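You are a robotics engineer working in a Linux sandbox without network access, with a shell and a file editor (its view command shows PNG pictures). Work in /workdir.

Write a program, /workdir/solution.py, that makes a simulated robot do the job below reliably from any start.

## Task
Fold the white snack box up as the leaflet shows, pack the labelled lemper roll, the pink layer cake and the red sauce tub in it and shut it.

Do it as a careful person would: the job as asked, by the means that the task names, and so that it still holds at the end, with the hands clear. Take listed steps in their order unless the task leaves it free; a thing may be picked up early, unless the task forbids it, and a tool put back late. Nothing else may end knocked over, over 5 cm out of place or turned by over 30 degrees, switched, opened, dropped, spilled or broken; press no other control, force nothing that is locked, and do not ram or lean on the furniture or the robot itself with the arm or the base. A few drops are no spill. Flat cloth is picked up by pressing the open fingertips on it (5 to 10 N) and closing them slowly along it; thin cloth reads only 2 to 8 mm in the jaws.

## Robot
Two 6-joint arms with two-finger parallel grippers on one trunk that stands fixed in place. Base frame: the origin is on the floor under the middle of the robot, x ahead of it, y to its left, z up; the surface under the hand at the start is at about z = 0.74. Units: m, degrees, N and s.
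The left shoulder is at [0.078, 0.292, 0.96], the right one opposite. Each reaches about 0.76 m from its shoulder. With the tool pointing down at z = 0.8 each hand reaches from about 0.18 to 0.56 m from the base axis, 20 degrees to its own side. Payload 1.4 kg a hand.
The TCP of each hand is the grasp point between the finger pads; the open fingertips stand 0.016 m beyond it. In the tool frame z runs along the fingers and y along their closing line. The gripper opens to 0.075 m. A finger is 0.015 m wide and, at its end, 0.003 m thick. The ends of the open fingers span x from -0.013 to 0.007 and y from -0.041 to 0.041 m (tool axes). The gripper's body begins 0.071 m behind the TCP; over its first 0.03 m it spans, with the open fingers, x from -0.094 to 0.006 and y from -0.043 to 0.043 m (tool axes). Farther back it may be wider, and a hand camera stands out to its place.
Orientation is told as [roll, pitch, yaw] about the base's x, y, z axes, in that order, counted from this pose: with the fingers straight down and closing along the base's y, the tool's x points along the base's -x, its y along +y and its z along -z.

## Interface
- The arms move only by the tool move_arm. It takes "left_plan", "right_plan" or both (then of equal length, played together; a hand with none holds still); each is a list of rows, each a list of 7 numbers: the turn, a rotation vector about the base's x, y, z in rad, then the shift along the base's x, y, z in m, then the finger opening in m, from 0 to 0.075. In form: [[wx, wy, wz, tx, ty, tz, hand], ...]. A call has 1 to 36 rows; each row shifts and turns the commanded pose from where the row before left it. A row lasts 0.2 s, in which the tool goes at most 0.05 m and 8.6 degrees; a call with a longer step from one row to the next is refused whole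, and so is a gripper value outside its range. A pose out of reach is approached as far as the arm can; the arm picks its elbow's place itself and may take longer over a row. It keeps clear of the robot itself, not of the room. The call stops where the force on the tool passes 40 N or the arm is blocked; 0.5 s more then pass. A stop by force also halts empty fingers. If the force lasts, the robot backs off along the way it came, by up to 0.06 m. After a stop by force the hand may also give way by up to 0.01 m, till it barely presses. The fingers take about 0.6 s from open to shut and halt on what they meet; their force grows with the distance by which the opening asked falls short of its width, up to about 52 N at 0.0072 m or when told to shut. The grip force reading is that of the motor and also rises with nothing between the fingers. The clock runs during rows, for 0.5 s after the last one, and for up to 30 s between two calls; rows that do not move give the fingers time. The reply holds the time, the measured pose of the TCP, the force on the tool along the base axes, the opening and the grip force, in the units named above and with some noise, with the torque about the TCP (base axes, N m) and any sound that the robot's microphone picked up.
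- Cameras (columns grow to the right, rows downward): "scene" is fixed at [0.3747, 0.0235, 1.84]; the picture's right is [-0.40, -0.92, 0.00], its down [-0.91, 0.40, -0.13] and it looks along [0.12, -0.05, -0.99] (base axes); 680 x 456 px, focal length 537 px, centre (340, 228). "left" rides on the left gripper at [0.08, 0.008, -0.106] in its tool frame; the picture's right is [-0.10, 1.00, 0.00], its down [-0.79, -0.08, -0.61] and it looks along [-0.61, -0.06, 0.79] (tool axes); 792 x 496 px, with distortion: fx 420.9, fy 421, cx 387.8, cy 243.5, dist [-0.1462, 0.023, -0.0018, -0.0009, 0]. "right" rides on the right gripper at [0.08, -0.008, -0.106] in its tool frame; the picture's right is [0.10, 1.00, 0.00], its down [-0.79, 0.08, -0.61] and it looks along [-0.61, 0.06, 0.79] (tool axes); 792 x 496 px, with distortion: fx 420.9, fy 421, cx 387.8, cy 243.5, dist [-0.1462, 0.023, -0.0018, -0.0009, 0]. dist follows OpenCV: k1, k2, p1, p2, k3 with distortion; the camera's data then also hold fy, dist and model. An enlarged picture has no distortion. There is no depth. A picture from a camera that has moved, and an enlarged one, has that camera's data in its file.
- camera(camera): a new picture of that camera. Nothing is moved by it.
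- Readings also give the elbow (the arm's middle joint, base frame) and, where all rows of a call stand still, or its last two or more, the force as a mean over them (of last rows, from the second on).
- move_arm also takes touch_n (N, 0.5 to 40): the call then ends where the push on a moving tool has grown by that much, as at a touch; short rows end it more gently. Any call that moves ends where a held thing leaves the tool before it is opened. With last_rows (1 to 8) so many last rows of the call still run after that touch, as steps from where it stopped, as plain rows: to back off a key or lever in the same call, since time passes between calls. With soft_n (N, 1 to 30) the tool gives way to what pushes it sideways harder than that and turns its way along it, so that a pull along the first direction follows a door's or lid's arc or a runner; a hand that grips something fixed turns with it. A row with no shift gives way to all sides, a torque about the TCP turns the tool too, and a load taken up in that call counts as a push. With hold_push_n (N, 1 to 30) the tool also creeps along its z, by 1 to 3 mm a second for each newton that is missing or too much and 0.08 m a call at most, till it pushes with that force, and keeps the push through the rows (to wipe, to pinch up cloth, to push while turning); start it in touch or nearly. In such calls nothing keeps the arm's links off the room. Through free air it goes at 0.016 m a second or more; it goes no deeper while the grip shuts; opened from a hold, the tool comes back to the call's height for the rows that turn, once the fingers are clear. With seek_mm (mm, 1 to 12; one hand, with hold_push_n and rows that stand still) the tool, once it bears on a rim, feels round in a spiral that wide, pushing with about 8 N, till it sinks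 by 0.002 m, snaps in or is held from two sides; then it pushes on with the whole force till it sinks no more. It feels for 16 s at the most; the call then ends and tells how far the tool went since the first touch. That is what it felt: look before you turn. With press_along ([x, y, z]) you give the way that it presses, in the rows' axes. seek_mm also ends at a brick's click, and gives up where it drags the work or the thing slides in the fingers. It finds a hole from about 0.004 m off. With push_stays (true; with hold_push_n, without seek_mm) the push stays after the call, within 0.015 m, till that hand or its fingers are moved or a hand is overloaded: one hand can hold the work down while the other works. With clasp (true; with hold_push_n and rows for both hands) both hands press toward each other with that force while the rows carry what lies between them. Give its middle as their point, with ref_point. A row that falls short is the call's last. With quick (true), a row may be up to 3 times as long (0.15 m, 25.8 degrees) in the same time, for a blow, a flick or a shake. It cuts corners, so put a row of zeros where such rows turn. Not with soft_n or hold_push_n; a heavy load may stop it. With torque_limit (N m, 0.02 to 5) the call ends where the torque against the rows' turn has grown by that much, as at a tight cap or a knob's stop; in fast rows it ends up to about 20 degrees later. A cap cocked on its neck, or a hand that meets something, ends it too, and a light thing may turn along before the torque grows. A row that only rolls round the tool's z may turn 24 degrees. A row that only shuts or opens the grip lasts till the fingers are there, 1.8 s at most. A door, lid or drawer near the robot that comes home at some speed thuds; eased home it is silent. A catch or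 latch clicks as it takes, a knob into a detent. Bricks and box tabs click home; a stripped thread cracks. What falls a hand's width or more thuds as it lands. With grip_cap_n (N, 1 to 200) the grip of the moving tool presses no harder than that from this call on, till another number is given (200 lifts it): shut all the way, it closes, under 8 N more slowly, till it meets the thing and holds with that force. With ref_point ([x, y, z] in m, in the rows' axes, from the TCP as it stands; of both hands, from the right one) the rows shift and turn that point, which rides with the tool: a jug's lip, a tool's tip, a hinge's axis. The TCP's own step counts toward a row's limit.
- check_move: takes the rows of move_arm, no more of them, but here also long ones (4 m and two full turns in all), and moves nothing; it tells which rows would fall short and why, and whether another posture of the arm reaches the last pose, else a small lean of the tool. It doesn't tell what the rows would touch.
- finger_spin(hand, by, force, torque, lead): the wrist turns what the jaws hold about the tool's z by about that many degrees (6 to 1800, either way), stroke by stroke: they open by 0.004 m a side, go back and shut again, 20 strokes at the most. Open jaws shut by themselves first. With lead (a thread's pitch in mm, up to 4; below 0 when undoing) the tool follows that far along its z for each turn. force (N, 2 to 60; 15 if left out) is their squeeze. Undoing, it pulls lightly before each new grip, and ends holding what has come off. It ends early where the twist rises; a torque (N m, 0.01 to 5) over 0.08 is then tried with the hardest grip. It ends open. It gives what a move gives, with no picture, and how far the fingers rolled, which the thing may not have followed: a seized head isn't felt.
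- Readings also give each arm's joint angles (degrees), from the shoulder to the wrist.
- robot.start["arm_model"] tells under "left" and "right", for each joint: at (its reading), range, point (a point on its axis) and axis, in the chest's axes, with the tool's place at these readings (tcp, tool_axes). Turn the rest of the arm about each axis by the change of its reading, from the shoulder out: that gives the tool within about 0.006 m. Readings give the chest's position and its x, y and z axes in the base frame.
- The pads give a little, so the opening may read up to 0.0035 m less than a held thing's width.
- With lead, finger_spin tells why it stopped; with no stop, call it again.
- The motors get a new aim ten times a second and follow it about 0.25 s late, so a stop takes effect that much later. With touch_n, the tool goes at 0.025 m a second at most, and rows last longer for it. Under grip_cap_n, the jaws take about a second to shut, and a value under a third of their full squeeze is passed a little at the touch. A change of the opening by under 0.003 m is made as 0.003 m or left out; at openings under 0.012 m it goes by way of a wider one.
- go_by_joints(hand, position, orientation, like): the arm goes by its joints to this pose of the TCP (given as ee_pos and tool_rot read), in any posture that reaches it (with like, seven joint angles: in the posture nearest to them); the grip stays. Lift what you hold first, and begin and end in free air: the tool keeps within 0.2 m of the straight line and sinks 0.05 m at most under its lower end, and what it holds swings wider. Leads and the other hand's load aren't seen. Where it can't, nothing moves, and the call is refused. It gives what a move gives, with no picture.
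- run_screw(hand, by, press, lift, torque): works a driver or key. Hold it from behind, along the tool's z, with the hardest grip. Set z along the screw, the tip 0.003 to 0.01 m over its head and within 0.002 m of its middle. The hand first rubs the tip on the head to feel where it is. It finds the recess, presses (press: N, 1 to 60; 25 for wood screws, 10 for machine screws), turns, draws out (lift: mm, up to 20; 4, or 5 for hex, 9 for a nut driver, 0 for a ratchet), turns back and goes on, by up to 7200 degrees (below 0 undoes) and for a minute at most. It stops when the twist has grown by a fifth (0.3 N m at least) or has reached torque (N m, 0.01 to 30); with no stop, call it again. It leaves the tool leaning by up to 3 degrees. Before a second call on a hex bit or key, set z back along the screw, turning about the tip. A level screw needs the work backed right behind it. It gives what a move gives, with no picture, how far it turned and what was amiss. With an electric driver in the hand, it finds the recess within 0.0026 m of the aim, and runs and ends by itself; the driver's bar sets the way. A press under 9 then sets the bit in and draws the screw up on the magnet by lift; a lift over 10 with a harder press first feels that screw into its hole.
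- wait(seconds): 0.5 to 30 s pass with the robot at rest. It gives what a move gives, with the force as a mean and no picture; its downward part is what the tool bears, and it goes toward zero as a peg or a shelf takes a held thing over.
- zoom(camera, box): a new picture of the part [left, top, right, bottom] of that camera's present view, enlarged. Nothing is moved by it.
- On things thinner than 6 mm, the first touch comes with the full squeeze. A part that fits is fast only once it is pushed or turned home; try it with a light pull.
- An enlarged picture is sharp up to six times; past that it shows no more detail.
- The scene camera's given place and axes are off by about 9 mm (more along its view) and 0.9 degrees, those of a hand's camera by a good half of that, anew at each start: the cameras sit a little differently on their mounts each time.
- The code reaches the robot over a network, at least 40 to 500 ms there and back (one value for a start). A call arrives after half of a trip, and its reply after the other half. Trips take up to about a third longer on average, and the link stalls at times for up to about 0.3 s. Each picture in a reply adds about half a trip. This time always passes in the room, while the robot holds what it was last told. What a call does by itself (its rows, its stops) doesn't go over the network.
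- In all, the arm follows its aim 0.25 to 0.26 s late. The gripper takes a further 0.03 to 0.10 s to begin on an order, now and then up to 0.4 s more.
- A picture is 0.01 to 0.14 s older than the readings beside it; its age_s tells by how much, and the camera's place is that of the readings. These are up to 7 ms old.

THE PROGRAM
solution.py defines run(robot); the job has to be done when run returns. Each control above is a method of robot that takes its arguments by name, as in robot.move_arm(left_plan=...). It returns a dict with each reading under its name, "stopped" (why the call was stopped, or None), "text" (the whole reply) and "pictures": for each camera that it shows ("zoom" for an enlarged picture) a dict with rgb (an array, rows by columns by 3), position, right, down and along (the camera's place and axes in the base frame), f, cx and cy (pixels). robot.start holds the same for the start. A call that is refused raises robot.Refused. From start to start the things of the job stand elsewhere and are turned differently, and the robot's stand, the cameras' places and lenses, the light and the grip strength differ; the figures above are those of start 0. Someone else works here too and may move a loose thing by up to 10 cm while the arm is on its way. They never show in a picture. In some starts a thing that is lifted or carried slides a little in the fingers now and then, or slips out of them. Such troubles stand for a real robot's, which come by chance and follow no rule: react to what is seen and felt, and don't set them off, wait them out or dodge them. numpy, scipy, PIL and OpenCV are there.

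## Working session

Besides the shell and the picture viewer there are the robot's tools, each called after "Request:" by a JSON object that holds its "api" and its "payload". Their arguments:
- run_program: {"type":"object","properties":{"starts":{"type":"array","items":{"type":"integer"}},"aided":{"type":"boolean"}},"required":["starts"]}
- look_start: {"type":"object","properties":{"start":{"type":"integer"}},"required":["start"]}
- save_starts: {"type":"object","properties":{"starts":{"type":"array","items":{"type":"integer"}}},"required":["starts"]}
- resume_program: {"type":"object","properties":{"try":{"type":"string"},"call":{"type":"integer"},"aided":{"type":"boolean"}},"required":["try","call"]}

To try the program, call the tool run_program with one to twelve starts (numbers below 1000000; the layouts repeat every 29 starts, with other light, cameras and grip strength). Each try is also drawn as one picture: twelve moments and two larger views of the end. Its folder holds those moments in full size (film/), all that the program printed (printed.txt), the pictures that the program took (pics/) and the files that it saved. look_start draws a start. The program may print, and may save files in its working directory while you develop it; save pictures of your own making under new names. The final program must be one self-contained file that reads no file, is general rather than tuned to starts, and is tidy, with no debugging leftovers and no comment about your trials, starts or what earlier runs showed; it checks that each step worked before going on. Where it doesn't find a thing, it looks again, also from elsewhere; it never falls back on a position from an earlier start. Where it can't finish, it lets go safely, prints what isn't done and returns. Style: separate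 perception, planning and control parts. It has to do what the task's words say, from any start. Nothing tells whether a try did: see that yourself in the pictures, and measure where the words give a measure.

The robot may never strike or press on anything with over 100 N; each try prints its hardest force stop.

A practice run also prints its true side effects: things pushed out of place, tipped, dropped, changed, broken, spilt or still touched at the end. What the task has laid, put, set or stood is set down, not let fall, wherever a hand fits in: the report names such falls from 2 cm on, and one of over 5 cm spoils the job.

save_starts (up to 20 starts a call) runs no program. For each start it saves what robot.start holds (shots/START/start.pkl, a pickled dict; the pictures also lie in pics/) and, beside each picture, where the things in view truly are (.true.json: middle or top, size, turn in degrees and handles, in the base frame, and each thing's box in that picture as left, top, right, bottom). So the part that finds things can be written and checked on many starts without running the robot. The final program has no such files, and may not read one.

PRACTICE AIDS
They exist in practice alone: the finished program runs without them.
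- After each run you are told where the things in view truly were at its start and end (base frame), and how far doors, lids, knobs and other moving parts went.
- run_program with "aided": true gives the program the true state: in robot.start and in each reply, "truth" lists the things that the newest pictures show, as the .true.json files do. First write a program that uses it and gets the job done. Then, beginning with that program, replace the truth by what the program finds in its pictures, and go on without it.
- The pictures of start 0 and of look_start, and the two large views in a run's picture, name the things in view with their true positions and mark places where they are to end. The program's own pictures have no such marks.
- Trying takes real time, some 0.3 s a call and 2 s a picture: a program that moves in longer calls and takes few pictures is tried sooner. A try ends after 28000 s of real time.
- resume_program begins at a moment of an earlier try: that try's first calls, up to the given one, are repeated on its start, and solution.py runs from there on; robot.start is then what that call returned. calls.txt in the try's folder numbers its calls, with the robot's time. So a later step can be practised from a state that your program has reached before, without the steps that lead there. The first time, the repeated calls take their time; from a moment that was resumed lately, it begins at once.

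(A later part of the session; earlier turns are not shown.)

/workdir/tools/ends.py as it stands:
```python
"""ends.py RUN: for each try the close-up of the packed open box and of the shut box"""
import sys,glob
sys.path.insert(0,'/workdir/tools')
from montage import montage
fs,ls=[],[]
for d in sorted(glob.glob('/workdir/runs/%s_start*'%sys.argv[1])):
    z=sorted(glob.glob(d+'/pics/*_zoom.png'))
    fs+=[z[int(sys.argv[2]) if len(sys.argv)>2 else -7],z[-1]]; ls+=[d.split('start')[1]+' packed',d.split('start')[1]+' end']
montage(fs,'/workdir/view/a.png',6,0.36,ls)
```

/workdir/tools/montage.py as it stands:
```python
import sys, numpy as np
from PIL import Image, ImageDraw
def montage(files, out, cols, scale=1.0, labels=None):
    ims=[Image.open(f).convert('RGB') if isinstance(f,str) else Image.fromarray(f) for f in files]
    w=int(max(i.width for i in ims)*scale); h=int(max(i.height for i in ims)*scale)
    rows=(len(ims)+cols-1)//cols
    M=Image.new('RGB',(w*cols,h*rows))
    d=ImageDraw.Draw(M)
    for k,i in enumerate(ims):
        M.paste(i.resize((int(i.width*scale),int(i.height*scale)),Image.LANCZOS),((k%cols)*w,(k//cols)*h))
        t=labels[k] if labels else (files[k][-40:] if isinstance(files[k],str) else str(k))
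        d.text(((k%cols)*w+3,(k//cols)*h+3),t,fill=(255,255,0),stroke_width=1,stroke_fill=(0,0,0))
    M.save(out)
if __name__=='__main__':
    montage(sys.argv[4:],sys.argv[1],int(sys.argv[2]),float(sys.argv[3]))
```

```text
truly, parts that move: white snack box left lid wing turns from 90 (shut) to 0 (open) degrees: 0 at the start, 0 to 172 on the way, 91.6 at the end; white snack box tuck flap turns from 90 (shut) to 0 (open) degrees: -0 at the start, -0 to 132.9 on the way, 88.6 at the end; white snack box lid turns from 90 (shut) to 0 (open) degrees: -0 at the start, -4.3 to 91.1 on the way, 91.1 at the end; white snack box left back ear turns from 90 (shut) to 0 (open) degrees: 0 at the start, 0 to 115.1 on the way, 89.6 at the end; white snack box left wall top turns from 90 (shut) to 0 (open) degrees: 0 at the start, 0 to 90.3 on the way, 88 at the end; white snack box back wall turns from 90 (shut) to 0 (open) degrees: -0 at the start, -0 to 139.1 on the way, 91.2 at the end; white snack box left outer wall turns from 90 (shut) to 0 (open) degrees: -0 at the start, -0 to 90.3 on the way, 89.6 at the end; white snack box left inner wall turns from 90 (shut) to 0 (open) degrees: 0 at the start, 0 to 117.5 on the way, 91.4 at the end
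The box is folded, packed and shut.

start 603: the program ran to its end; ended at 760 s after 365 calls; force stops 2, the hardest at 40 N; side effects: none; picture: runs/156_start603/film.png
truly, at the start (base frame, m): white snack box middle [0.436, -0.025, 0.741], turned -89.0 degrees; labelled lemper roll middle [0.455, 0.276, 0.757], turned 97.0 degrees; white snack box inside top [0.44, -0.025, 0.743], turned -89.0 degrees; pink layer cake middle [0.618, 0.224, 0.751], turned -148.0 degrees; red sauce tub middle [0.487, -0.347, 0.753], turned -147.0 degrees; white snack box front wall middle [0.342, -0.027, 0.741], turned to 0.0 degrees (shut 90.0, open 0.0); white snack box right front ear middle [0.346, -0.15, 0.741], turned to -0.0 degrees (shut 90.0, open 0.0); white snack box left front ear middle [0.341, 0.095, 0.741], turned to -0.0 degrees (shut 90.0, open 0.0); white snack box right outer wall middle [0.439, -0.156, 0.741], turned to 0.0 degrees (shut 90.0, open 0.0); white snack box right wall top middle [0.439, -0.192, 0.741], turned to 0.0 degrees (shut 90.0, open 0.0); white snack box left wall top middle [0.433, 0.141, 0.741], turned to 0.0 degrees (shut 90.0, open 0.0); white snack box left inner wall middle [0.432, 0.177, 0.741], turned to 0.0 degrees (shut 90.0, open 0.0); white snack box left outer wall middle [0.434, 0.106, 0.741], turned to 0.0 degrees (shut 90.0, open 0.0); white snack box right inner wall middle [0.44, -0.228, 0.741], turned to 0.0 degrees (shut 90.0, open 0.0); white snack box right back ear middle [0.531, -0.146, 0.741], turned to 0.0 degrees (shut 90.0, open 0.0); white snack box back wall middle [0.53, -0.024, 0.741], turned to -0.0 degrees (shut 90.0, open 0.0)
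truly, at the end (base frame, m): white snack box middle [0.425, 0.0, 0.741], turned -88.0 degrees; white snack box left wall top middle [0.422, 0.096, 0.807], turned to 87.7 degrees (shut 90.0, open 0.0); white snack box right front ear middle [0.395, -0.096, 0.773], turned to 89.5 degrees (shut 90.0, open 0.0); white snack box right wall top middle [0.429, -0.095, 0.807], turned to 88.6 degrees (shut 90.0, open 0.0); white snack box left front ear middle [0.387, 0.094, 0.773], turned to 89.5 degrees (shut 90.0, open 0.0); white snack box left outer wall middle [0.422, 0.099, 0.774], turned to 89.6 degrees (shut 90.0, open 0.0); white snack box right outer wall middle [0.429, -0.098, 0.774], turned to 89.6 degrees (shut 90.0, open 0.0); white snack box left inner wall middle [0.422, 0.092, 0.775], turned to 91.7 degrees (shut 90.0, open 0.0); white snack box left lid wing middle [0.423, 0.087, 0.78], turned to 90.5 degrees (shut 90.0, open 0.0); white snack box right inner wall middle [0.429, -0.091, 0.775], turned to 90.8 degrees (shut 90.0, open 0.0); white snack box right lid wing middle [0.429, -0.086, 0.78], turned to 90.3 degrees (shut 90.0, open 0.0); white snack box front wall middle [0.364, -0.002, 0.774], turned to 89.2 degrees (shut 90.0, open 0.0); white snack box tuck flap middle [0.367, -0.002, 0.773], turned to 88.6 degrees (shut 90.0, open 0.0)
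truly, parts that move: white snack box front wall turns from 90 (shut) to 0 (open) degrees: 0 at the start, -4.1 to 117.3 on the way, 89.2 at the end; white snack box right front ear turns from 90 (shut) to 0 (open) degrees: -0 at the start, -0.2 to 91.4 on the way, 89.5 at the end; white snack box left front ear turns from 90 (shut) to 0 (open) degrees: -0 at the start, -0 to 91.6 on the way, 89.5 at the end; white snack box right outer wall turns from 90 (shut) to 0 (open) degrees: 0 at the start, -2 to 90.1 on the way, 89.6 at the end; white snack box right wall top turns from 90 (shut) to 0 (open) degrees: 0 at the start, 0 to 91.6 on the way, 88.6 at the end; white snack box left wall top turns from 90 (shut) to 0 (open) degrees: 0 at the start, 0 to 90.2 on the way, 87.7 at the end; white snack box left inner wall turns from 90 (shut) to 0 (open) degrees: 0 at the start, 0 to 116.2 on the way, 91.7 at the end; white snack box left outer wall turns from 90 (shut) to 0 (open) degrees: 0 at the start, 0 to 90.3 on the way, 89.6 at the end
The box is folded, packed and shut.
```

```bash
cd /workdir
rm -f view/a.png; python3 tools/ends.py 156
```

```text
(no output)
```

View /workdir/view/a.png

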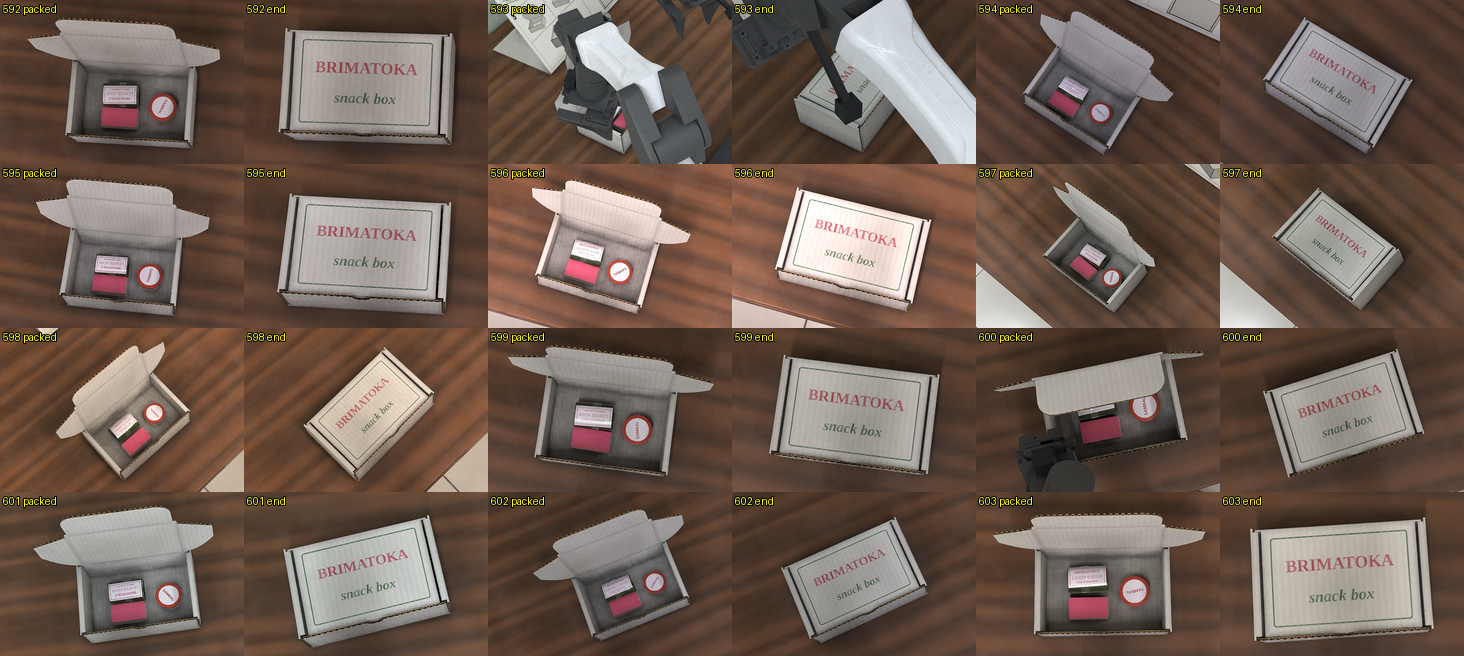

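```bash
cd /workdir && rm -f view/b.png; python3 tools/montage.py view/b.png 4 0.42 $(ls runs/156_start593/pics/*_right.png runs/156_start593/pics/*_left.png | sort | tail -8)
```

```text
(no output)
```

View /workdir/view/b.png

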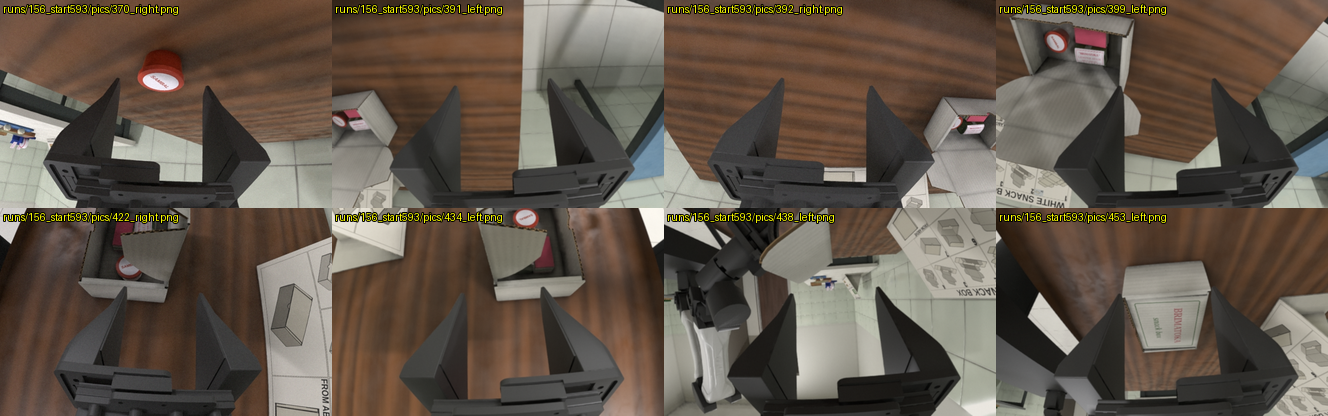

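Request:
{"api": "run_program", "payload": {"starts": [604,605,606,607,608]}}

```text
start 604: the program ran to its end; ended at 742 s after 371 calls; force stops 0; side effects: none; picture: runs/157_start604/film.png
truly, at the start (base frame, m): white snack box middle [0.46, -0.228, 0.741], turned -72.0 degrees; labelled lemper roll middle [0.509, 0.155, 0.757], turned 0.0 degrees; white snack box inside top [0.464, -0.226, 0.743], turned -72.0 degrees; pink layer cake middle [0.685, 0.034, 0.751], turned -47.0 degrees; red sauce tub middle [0.491, -0.54, 0.753], turned 104.0 degrees; white snack box front wall middle [0.371, -0.257, 0.741], turned to 0.0 degrees (shut 90.0, open 0.0); white snack box left front ear middle [0.334, -0.14, 0.741], turned to -0.0 degrees (shut 90.0, open 0.0); white snack box right front ear middle [0.41, -0.373, 0.741], turned to -0.0 degrees (shut 90.0, open 0.0); white snack box left outer wall middle [0.42, -0.103, 0.741], turned to 0.0 degrees (shut 90.0, open 0.0); white snack box left wall top middle [0.409, -0.069, 0.741], turned to 0.0 degrees (shut 90.0, open 0.0); white snack box right outer wall middle [0.501, -0.352, 0.741], turned to 0.0 degrees (shut 90.0, open 0.0); white snack box left inner wall middle [0.398, -0.035, 0.741], turned to 0.0 degrees (shut 90.0, open 0.0); white snack box back wall middle [0.55, -0.199, 0.741], turned to -0.0 degrees (shut 90.0, open 0.0); white snack box right wall top middle [0.512, -0.386, 0.741], turned to 0.0 degrees (shut 90.0, open 0.0); white snack box left back ear middle [0.511, -0.083, 0.741], turned to 0.0 degrees (shut 90.0, open 0.0); white snack box right inner wall middle [0.523, -0.42, 0.741], turned to 0.0 degrees (shut 90.0, open 0.0)
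truly, at the end (base frame, m): white snack box middle [0.429, 0.022, 0.741], turned -86.0 degrees; white snack box left wall top middle [0.423, 0.117, 0.807], turned to 87.8 degrees (shut 90.0, open 0.0); white snack box left front ear middle [0.388, 0.114, 0.773], turned to 89.5 degrees (shut 90.0, open 0.0); white snack box right wall top middle [0.436, -0.073, 0.807], turned to 88.5 degrees (shut 90.0, open 0.0); white snack box left outer wall middle [0.422, 0.12, 0.774], turned to 89.6 degrees (shut 90.0, open 0.0); white snack box left inner wall middle [0.423, 0.113, 0.775], turned to 91.5 degrees (shut 90.0, open 0.0); white snack box right outer wall middle [0.436, -0.077, 0.774], turned to 89.6 degrees (shut 90.0, open 0.0); white snack box left lid wing middle [0.424, 0.108, 0.78], turned to 90.5 degrees (shut 90.0, open 0.0); white snack box right inner wall middle [0.435, -0.069, 0.775], turned to 90.8 degrees (shut 90.0, open 0.0); white snack box right lid wing middle [0.435, -0.065, 0.78], turned to 90.6 degrees (shut 90.0, open 0.0); white snack box front wall middle [0.367, 0.017, 0.774], turned to 89.2 degrees (shut 90.0, open 0.0); white snack box tuck flap middle [0.37, 0.018, 0.773], turned to 88.6 degrees (shut 90.0, open 0.0)
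truly, parts that move: white snack box front wall turns from 90 (shut) to 0 (open) degrees: 0 at the start, -2.5 to 116.7 on the way, 89.2 at the end; white snack box left front ear turns from 90 (shut) to 0 (open) degrees: -0 at the start, -0 to 91 on the way, 89.5 at the end; white snack box right front ear turns from 90 (shut) to 0 (open) degrees: -0 at the start, -0 to 91.6 on the way, 89.5 at the end; white snack box left outer wall turns from 90 (shut) to 0 (open) degrees: 0 at the start, 0 to 90.4 on the way, 89.6 at the end; white snack box left wall top turns from 90 (shut) to 0 (open) degrees: 0 at the start, -0.1 to 90.3 on the way, 87.8 at the end; white snack box right outer wall turns from 90 (shut) to 0 (open) degrees: 0 at the start, -2.4 to 90.4 on the way, 89.6 at the end; white snack box left inner wall turns from 90 (shut) to 0 (open) degrees: 0 at the start, 0 to 117.2 on the way, 91.5 at the end; white snack box back wall turns from 90 (shut) to 0 (open) degrees: -0 at the start, -0 to 139.7 on the way, 91.2 at the end
Trying again: the lemper roll is not where it was.
The box is folded, packed and shut.

start 605: the program ran to its end; ended at 715 s after 360 calls; force stops 0; side effects: none; picture: runs/157_start605/film.png
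truly, at the start (base frame, m): white snack box middle [0.46, 0.058, 0.741], turned 179.0 degrees; labelled lemper roll middle [0.486, 0.326, 0.757], turned -65.0 degrees; white snack box inside top [0.46, 0.054, 0.743], turned 179.0 degrees; pink layer cake middle [0.287, 0.323, 0.751], turned 67.0 degrees; red sauce tub middle [0.307, -0.234, 0.753], turned 179.0 degrees; white snack box right back ear middle [0.337, -0.033, 0.741], turned to 0.0 degrees (shut 90.0, open 0.0); white snack box right inner wall middle [0.258, 0.061, 0.741], turned to 0.0 degrees (shut 90.0, open 0.0); white snack box right wall top middle [0.293, 0.06, 0.741], turned to 0.0 degrees (shut 90.0, open 0.0); white snack box right outer wall middle [0.329, 0.06, 0.741], turned to 0.0 degrees (shut 90.0, open 0.0); white snack box right lid wing middle [0.347, -0.128, 0.741], turned to 0.0 degrees (shut 90.0, open 0.0); white snack box right front ear middle [0.339, 0.152, 0.741], turned to -0.0 degrees (shut 90.0, open 0.0); white snack box back wall middle [0.459, -0.036, 0.741], turned to -0.0 degrees (shut 90.0, open 0.0); white snack box lid middle [0.458, -0.128, 0.741], turned to -0.0 degrees (shut 90.0, open 0.0); white snack box front wall middle [0.461, 0.152, 0.741], turned to 0.0 degrees (shut 90.0, open 0.0); white snack box tuck flap middle [0.457, -0.217, 0.741], turned to -0.0 degrees (shut 90.0, open 0.0); white snack box left back ear middle [0.581, -0.036, 0.741], turned to 0.0 degrees (shut 90.0, open 0.0)
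truly, at the end (base frame, m): white snack box middle [0.426, -0.003, 0.741], turned -86.0 degrees; white snack box left wall top middle [0.42, 0.092, 0.807], turned to 88.6 degrees (shut 90.0, open 0.0); white snack box left front ear middle [0.386, 0.09, 0.773], turned to 89.5 degrees (shut 90.0, open 0.0); white snack box right front ear middle [0.398, -0.1, 0.773], turned to 89.5 degrees (shut 90.0, open 0.0); white snack box left outer wall middle [0.42, 0.095, 0.774], turned to 89.6 degrees (shut 90.0, open 0.0); white snack box right wall top middle [0.433, -0.098, 0.807], turned to 87.5 degrees (shut 90.0, open 0.0); white snack box left inner wall middle [0.42, 0.088, 0.775], turned to 90.8 degrees (shut 90.0, open 0.0); white snack box left lid wing middle [0.421, 0.083, 0.78], turned to 91.7 degrees (shut 90.0, open 0.0); white snack box right outer wall middle [0.433, -0.101, 0.774], turned to 89.6 degrees (shut 90.0, open 0.0); white snack box right inner wall middle [0.432, -0.094, 0.775], turned to 91.9 degrees (shut 90.0, open 0.0); white snack box right lid wing middle [0.433, -0.089, 0.78], turned to 91.9 degrees (shut 90.0, open 0.0); white snack box front wall middle [0.365, -0.007, 0.774], turned to 89.2 degrees (shut 90.0, open 0.0); white snack box tuck flap middle [0.368, -0.007, 0.773], turned to 88.6 degrees (shut 90.0, open 0.0)
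truly, parts that move: white snack box right back ear turns from 90 (shut) to 0 (open) degrees: 0 at the start, 0 to 116.2 on the way, 89.5 at the end; white snack box right inner wall turns from 90 (shut) to 0 (open) degrees: 0 at the start, 0 to 118.5 on the way, 91.9 at the end; white snack box right wall top turns from 90 (shut) to 0 (open) degrees: 0 at the start, 0 to 89.9 on the way, 87.5 at the end; white snack box right outer wall turns from 90 (shut) to 0 (open) degrees: 0 at the start, 0 to 90.3 on the way, 89.6 at the end; white snack box right lid wing turns from 90 (shut) to 0 (open) degrees: 0 at the start, 0 to 172 on the way, 91.9 at the end; white snack box right front ear turns from 90 (shut) to 0 (open) degrees: -0 at the start, -0 to 91.7 on the way, 89.5 at the end; white snack box back wall turns from 90 (shut) to 0 (open) degrees: -0 at the start, -0 to 138.8 on the way, 91.1 at the end; white snack box lid turns from 90 (shut) to 0 (open) degrees: -0 at the start, -4 to 91.1 on the way, 91.1 at the end
The box is folded, packed and shut.

start 606: the program ran to its end; ended at 764 s after 381 calls; force stops 0; side effects: none; picture: runs/157_start606/film.png
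truly, at the start (base frame, m): white snack box middle [0.392, -0.144, 0.741], turned -100.0 degrees; labelled lemper roll middle [0.442, 0.226, 0.757], turned 92.0 degrees; white snack box inside top [0.396, -0.144, 0.743], turned -100.0 degrees; pink layer cake middle [0.619, 0.158, 0.751], turned 97.0 degrees; red sauce tub middle [0.482, -0.462, 0.753], turned 95.0 degrees; white snack box left front ear middle [0.321, -0.007, 0.741], turned to -0.0 degrees (shut 90.0, open 0.0); white snack box front wall middle [0.299, -0.128, 0.741], turned to 0.0 degrees (shut 90.0, open 0.0); white snack box right outer wall middle [0.37, -0.273, 0.741], turned to 0.0 degrees (shut 90.0, open 0.0); white snack box right front ear middle [0.28, -0.249, 0.741], turned to -0.0 degrees (shut 90.0, open 0.0); white snack box right wall top middle [0.364, -0.308, 0.741], turned to 0.0 degrees (shut 90.0, open 0.0); white snack box back wall middle [0.485, -0.16, 0.741], turned to -0.0 degrees (shut 90.0, open 0.0); white snack box left wall top middle [0.42, 0.021, 0.741], turned to 0.0 degrees (shut 90.0, open 0.0); white snack box right back ear middle [0.463, -0.28, 0.741], turned to 0.0 degrees (shut 90.0, open 0.0); white snack box left outer wall middle [0.414, -0.015, 0.741], turned to 0.0 degrees (shut 90.0, open 0.0); white snack box left inner wall middle [0.426, 0.056, 0.741], turned to 0.0 degrees (shut 90.0, open 0.0); white snack box right inner wall middle [0.358, -0.343, 0.741], turned to 0.0 degrees (shut 90.0, open 0.0)
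truly, at the end (base frame, m): white snack box middle [0.437, -0.007, 0.741], turned -90.0 degrees; white snack box left wall top middle [0.437, 0.088, 0.807], turned to 90.1 degrees (shut 90.0, open 0.0); white snack box left front ear middle [0.402, 0.088, 0.773], turned to 89.5 degrees (shut 90.0, open 0.0); white snack box right wall top middle [0.436, -0.102, 0.807], turned to 87.9 degrees (shut 90.0, open 0.0); white snack box left outer wall middle [0.437, 0.092, 0.774], turned to 89.6 degrees (shut 90.0, open 0.0); white snack box right front ear middle [0.402, -0.102, 0.773], turned to 89.5 degrees (shut 90.0, open 0.0); white snack box left inner wall middle [0.437, 0.085, 0.774], turned to 89.2 degrees (shut 90.0, open 0.0); white snack box left lid wing middle [0.437, 0.08, 0.78], turned to 90.3 degrees (shut 90.0, open 0.0); white snack box right outer wall middle [0.436, -0.105, 0.774], turned to 89.6 degrees (shut 90.0, open 0.0); white snack box right inner wall middle [0.436, -0.098, 0.775], turned to 91.4 degrees (shut 90.0, open 0.0); white snack box right lid wing middle [0.437, -0.093, 0.78], turned to 90.7 degrees (shut 90.0, open 0.0); white snack box front wall middle [0.375, -0.007, 0.774], turned to 89.2 degrees (shut 90.0, open 0.0); white snack box tuck flap middle [0.378, -0.007, 0.773], turned to 88.6 degrees (shut 90.0, open 0.0)
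truly, parts that move: white snack box left front ear turns from 90 (shut) to 0 (open) degrees: -0 at the start, -0 to 91.1 on the way, 89.5 at the end; white snack box front wall turns from 90 (shut) to 0 (open) degrees: 0 at the start, -4.8 to 117.6 on the way, 89.2 at the end; white snack box right outer wall turns from 90 (shut) to 0 (open) degrees: 0 at the start, 0 to 90.3 on the way, 89.6 at the end; white snack box right front ear turns from 90 (shut) to 0 (open) degrees: -0 at the start, -0 to 91.3 on the way, 89.5 at the end; white snack box right wall top turns from 90 (shut) to 0 (open) degrees: 0 at the start, -0.1 to 90.8 on the way, 87.9 at the end; white snack box back wall turns from 90 (shut) to 0 (open) degrees: -0 at the start, -0 to 138.9 on the way, 91.2 at the end; white snack box left wall top turns from 90 (shut) to 0 (open) degrees: 0 at the start, 0 to 92.6 on the way, 90.1 at the end; white snack box right back ear turns from 90 (shut) to 0 (open) degrees: 0 at the start, -1.2 to 116.6 on the way, 89.5 at the end
Trying again: the layer cake is not where it was.
Trying again: the layer cake is not where it was.
The box is folded, packed and shut.

start 607: the program ran to its end; ended at 757 s after 352 calls; force stops 1, the hardest at 40 N; side effects: none; picture: runs/157_start607/film.png
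truly, at the start (base frame, m): white snack box middle [0.463, -0.175, 0.741], turned -132.0 degrees; labelled lemper roll middle [0.467, 0.205, 0.757], turned 39.0 degrees; white snack box inside top [0.465, -0.177, 0.743], turned -132.0 degrees; pink layer cake middle [0.49, 0.307, 0.751], turned 168.0 degrees; red sauce tub middle [0.527, -0.486, 0.753], turned 107.0 degrees; white snack box right front ear middle [0.312, -0.204, 0.741], turned to -0.0 degrees (shut 90.0, open 0.0); white snack box right outer wall middle [0.375, -0.272, 0.741], turned to 0.0 degrees (shut 90.0, open 0.0); white snack box right wall top middle [0.351, -0.299, 0.741], turned to 0.0 degrees (shut 90.0, open 0.0); white snack box right inner wall middle [0.328, -0.325, 0.741], turned to 0.0 degrees (shut 90.0, open 0.0); white snack box front wall middle [0.393, -0.112, 0.741], turned to 0.0 degrees (shut 90.0, open 0.0); white snack box left front ear middle [0.475, -0.022, 0.741], turned to -0.0 degrees (shut 90.0, open 0.0); white snack box right back ear middle [0.45, -0.328, 0.741], turned to 0.0 degrees (shut 90.0, open 0.0); white snack box back wall middle [0.533, -0.237, 0.741], turned to -0.0 degrees (shut 90.0, open 0.0); white snack box left outer wall middle [0.55, -0.077, 0.741], turned to 0.0 degrees (shut 90.0, open 0.0); white snack box right lid wing middle [0.528, -0.382, 0.741], turned to 0.0 degrees (shut 90.0, open 0.0); white snack box left wall top middle [0.574, -0.05, 0.741], turned to 0.0 degrees (shut 90.0, open 0.0)
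truly, at the end (base frame, m): white snack box middle [0.421, 0.006, 0.741], turned -86.0 degrees; white snack box right wall top middle [0.428, -0.088, 0.807], turned to 88.3 degrees (shut 90.0, open 0.0); white snack box left wall top middle [0.413, 0.101, 0.807], turned to 87.6 degrees (shut 90.0, open 0.0); white snack box left front ear middle [0.379, 0.099, 0.773], turned to 89.5 degrees (shut 90.0, open 0.0); white snack box right outer wall middle [0.428, -0.092, 0.774], turned to 89.6 degrees (shut 90.0, open 0.0); white snack box left outer wall middle [0.413, 0.105, 0.774], turned to 89.6 degrees (shut 90.0, open 0.0); white snack box right inner wall middle [0.427, -0.085, 0.775], turned to 91.0 degrees (shut 90.0, open 0.0); white snack box right lid wing middle [0.427, -0.079, 0.78], turned to 91.9 degrees (shut 90.0, open 0.0); white snack box left inner wall middle [0.414, 0.098, 0.775], turned to 91.7 degrees (shut 90.0, open 0.0); white snack box left lid wing middle [0.415, 0.092, 0.78], turned to 92.3 degrees (shut 90.0, open 0.0); white snack box front wall middle [0.359, 0.002, 0.774], turned to 89.2 degrees (shut 90.0, open 0.0); white snack box tuck flap middle [0.362, 0.002, 0.773], turned to 88.6 degrees (shut 90.0, open 0.0); white snack box lid middle [0.421, 0.007, 0.804], turned to 91.0 degrees (shut 90.0, open 0.0)
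truly, parts that move: white snack box right front ear turns from 90 (shut) to 0 (open) degrees: -0 at the start, -0 to 91.7 on the way, 89.6 at the end; white snack box right outer wall turns from 90 (shut) to 0 (open) degrees: 0 at the start, 0 to 90.3 on the way, 89.6 at the end; white snack box right wall top turns from 90 (shut) to 0 (open) degrees: 0 at the start, -0.1 to 90.5 on the way, 88.3 at the end; white snack box right inner wall turns from 90 (shut) to 0 (open) degrees: 0 at the start, 0 to 111.6 on the way, 91 at the end; white snack box front wall turns from 90 (shut) to 0 (open) degrees: 0 at the start, -4.6 to 117.1 on the way, 89.2 at the end; white snack box left front ear turns from 90 (shut) to 0 (open) degrees: -0 at the start, -0 to 91.4 on the way, 89.5 at the end; white snack box right back ear turns from 90 (shut) to 0 (open) degrees: 0 at the start, 0 to 118.3 on the way, 89.5 at the end; white snack box back wall turns from 90 (shut) to 0 (open) degrees: -0 at the start, -0 to 139.1 on the way, 91.2 at the end
The box is folded, packed and shut.

start 608: the program ran to its end; ended at 662 s after 340 calls; force stops 0; side effects: none; picture: runs/157_start608/film.png
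truly, at the start (base frame, m): white snack box middle [0.458, -0.008, 0.741], turned 179.0 degrees; labelled lemper roll middle [0.538, 0.311, 0.757], turned -80.0 degrees; white snack box inside top [0.458, -0.012, 0.743], turned 179.0 degrees; pink layer cake middle [0.326, 0.187, 0.751], turned 53.0 degrees; red sauce tub middle [0.518, -0.384, 0.753], turned -85.0 degrees; white snack box right front ear middle [0.338, 0.088, 0.741], turned to -0.0 degrees (shut 90.0, open 0.0); white snack box front wall middle [0.461, 0.086, 0.741], turned to 0.0 degrees (shut 90.0, open 0.0); white snack box right back ear middle [0.334, -0.097, 0.741], turned to 0.0 degrees (shut 90.0, open 0.0); white snack box right lid wing middle [0.343, -0.192, 0.741], turned to 0.0 degrees (shut 90.0, open 0.0); white snack box right wall top middle [0.292, -0.004, 0.741], turned to 0.0 degrees (shut 90.0, open 0.0); white snack box right outer wall middle [0.327, -0.005, 0.741], turned to 0.0 degrees (shut 90.0, open 0.0); white snack box right inner wall middle [0.256, -0.003, 0.741], turned to 0.0 degrees (shut 90.0, open 0.0); white snack box back wall middle [0.456, -0.102, 0.741], turned to -0.0 degrees (shut 90.0, open 0.0); white snack box lid middle [0.454, -0.194, 0.741], turned to -0.0 degrees (shut 90.0, open 0.0); white snack box left front ear middle [0.583, 0.082, 0.741], turned to -0.0 degrees (shut 90.0, open 0.0); white snack box tuck flap middle [0.452, -0.283, 0.741], turned to -0.0 degrees (shut 90.0, open 0.0)
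truly, at the end (base frame, m): white snack box middle [0.433, -0.003, 0.741], turned -89.0 degrees; white snack box left wall top middle [0.431, 0.092, 0.807], turned to 89.5 degrees (shut 90.0, open 0.0); white snack box left front ear middle [0.397, 0.092, 0.773], turned to 89.5 degrees (shut 90.0, open 0.0); white snack box right front ear middle [0.4, -0.099, 0.773], turned to 89.5 degrees (shut 90.0, open 0.0); white snack box right wall top middle [0.434, -0.098, 0.807], turned to 88.0 degrees (shut 90.0, open 0.0); white snack box left outer wall middle [0.431, 0.096, 0.774], turned to 89.6 degrees (shut 90.0, open 0.0); white snack box left inner wall middle [0.431, 0.088, 0.775], turned to 89.9 degrees (shut 90.0, open 0.0); white snack box left lid wing middle [0.432, 0.084, 0.78], turned to 90.1 degrees (shut 90.0, open 0.0); white snack box right outer wall middle [0.434, -0.101, 0.774], turned to 89.6 degrees (shut 90.0, open 0.0); white snack box right inner wall middle [0.434, -0.094, 0.775], turned to 91.4 degrees (shut 90.0, open 0.0); white snack box right lid wing middle [0.434, -0.089, 0.78], turned to 91.4 degrees (shut 90.0, open 0.0); white snack box front wall middle [0.371, -0.004, 0.774], turned to 89.2 degrees (shut 90.0, open 0.0); white snack box tuck flap middle [0.374, -0.004, 0.773], turned to 88.6 degrees (shut 90.0, open 0.0)
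truly, parts that move: white snack box right front ear turns from 90 (shut) to 0 (open) degrees: -0 at the start, -0 to 93.2 on the way, 89.5 at the end; white snack box front wall turns from 90 (shut) to 0 (open) degrees: 0 at the start, -3.8 to 117.1 on the way, 89.2 at the end; white snack box right back ear turns from 90 (shut) to 0 (open) degrees: 0 at the start, 0 to 119.3 on the way, 89.5 at the end; white snack box right lid wing turns from 90 (shut) to 0 (open) degrees: 0 at the start, 0 to 172 on the way, 91.4 at the end; white snack box right wall top turns from 90 (shut) to 0 (open) degrees: 0 at the start, 0 to 90.5 on the way, 88 at the end; white snack box right outer wall turns from 90 (shut) to 0 (open) degrees: 0 at the start, 0 to 90.3 on the way, 89.6 at the end; white snack box right inner wall turns from 90 (shut) to 0 (open) degrees: 0 at the start, 0 to 116.5 on the way, 91.4 at the end; white snack box back wall turns from 90 (shut) to 0 (open) degrees: -0 at the start, -0 to 138.8 on the way, 91.2 at the end
Trying again: the lemper roll is not where it was.
The box is folded, packed and shut.
```

```bash
cd /workdir; rm -f view/a.png; python3 tools/ends.py 157; cmp solution.py dev/solution155.py && cmp solution.py runs/157_start604/solution.py && echo same
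```

```text
same
```

View /workdir/view/a.png

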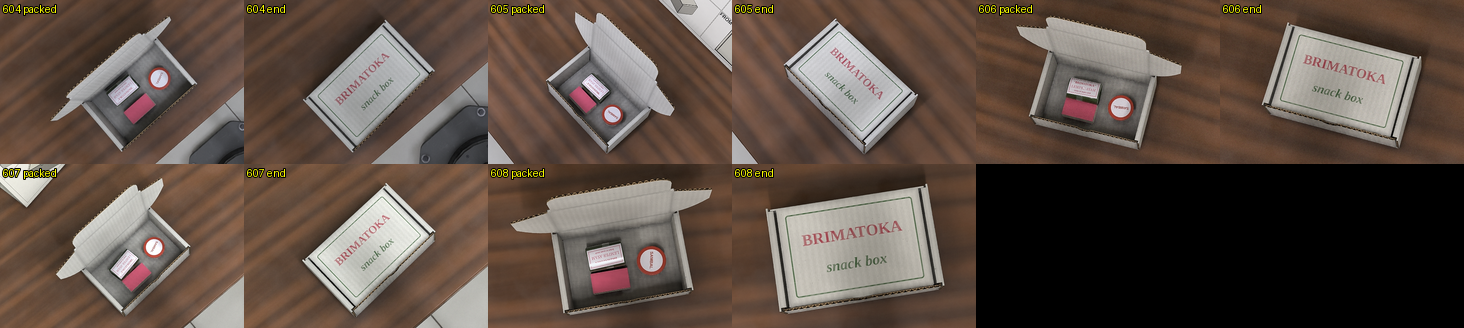

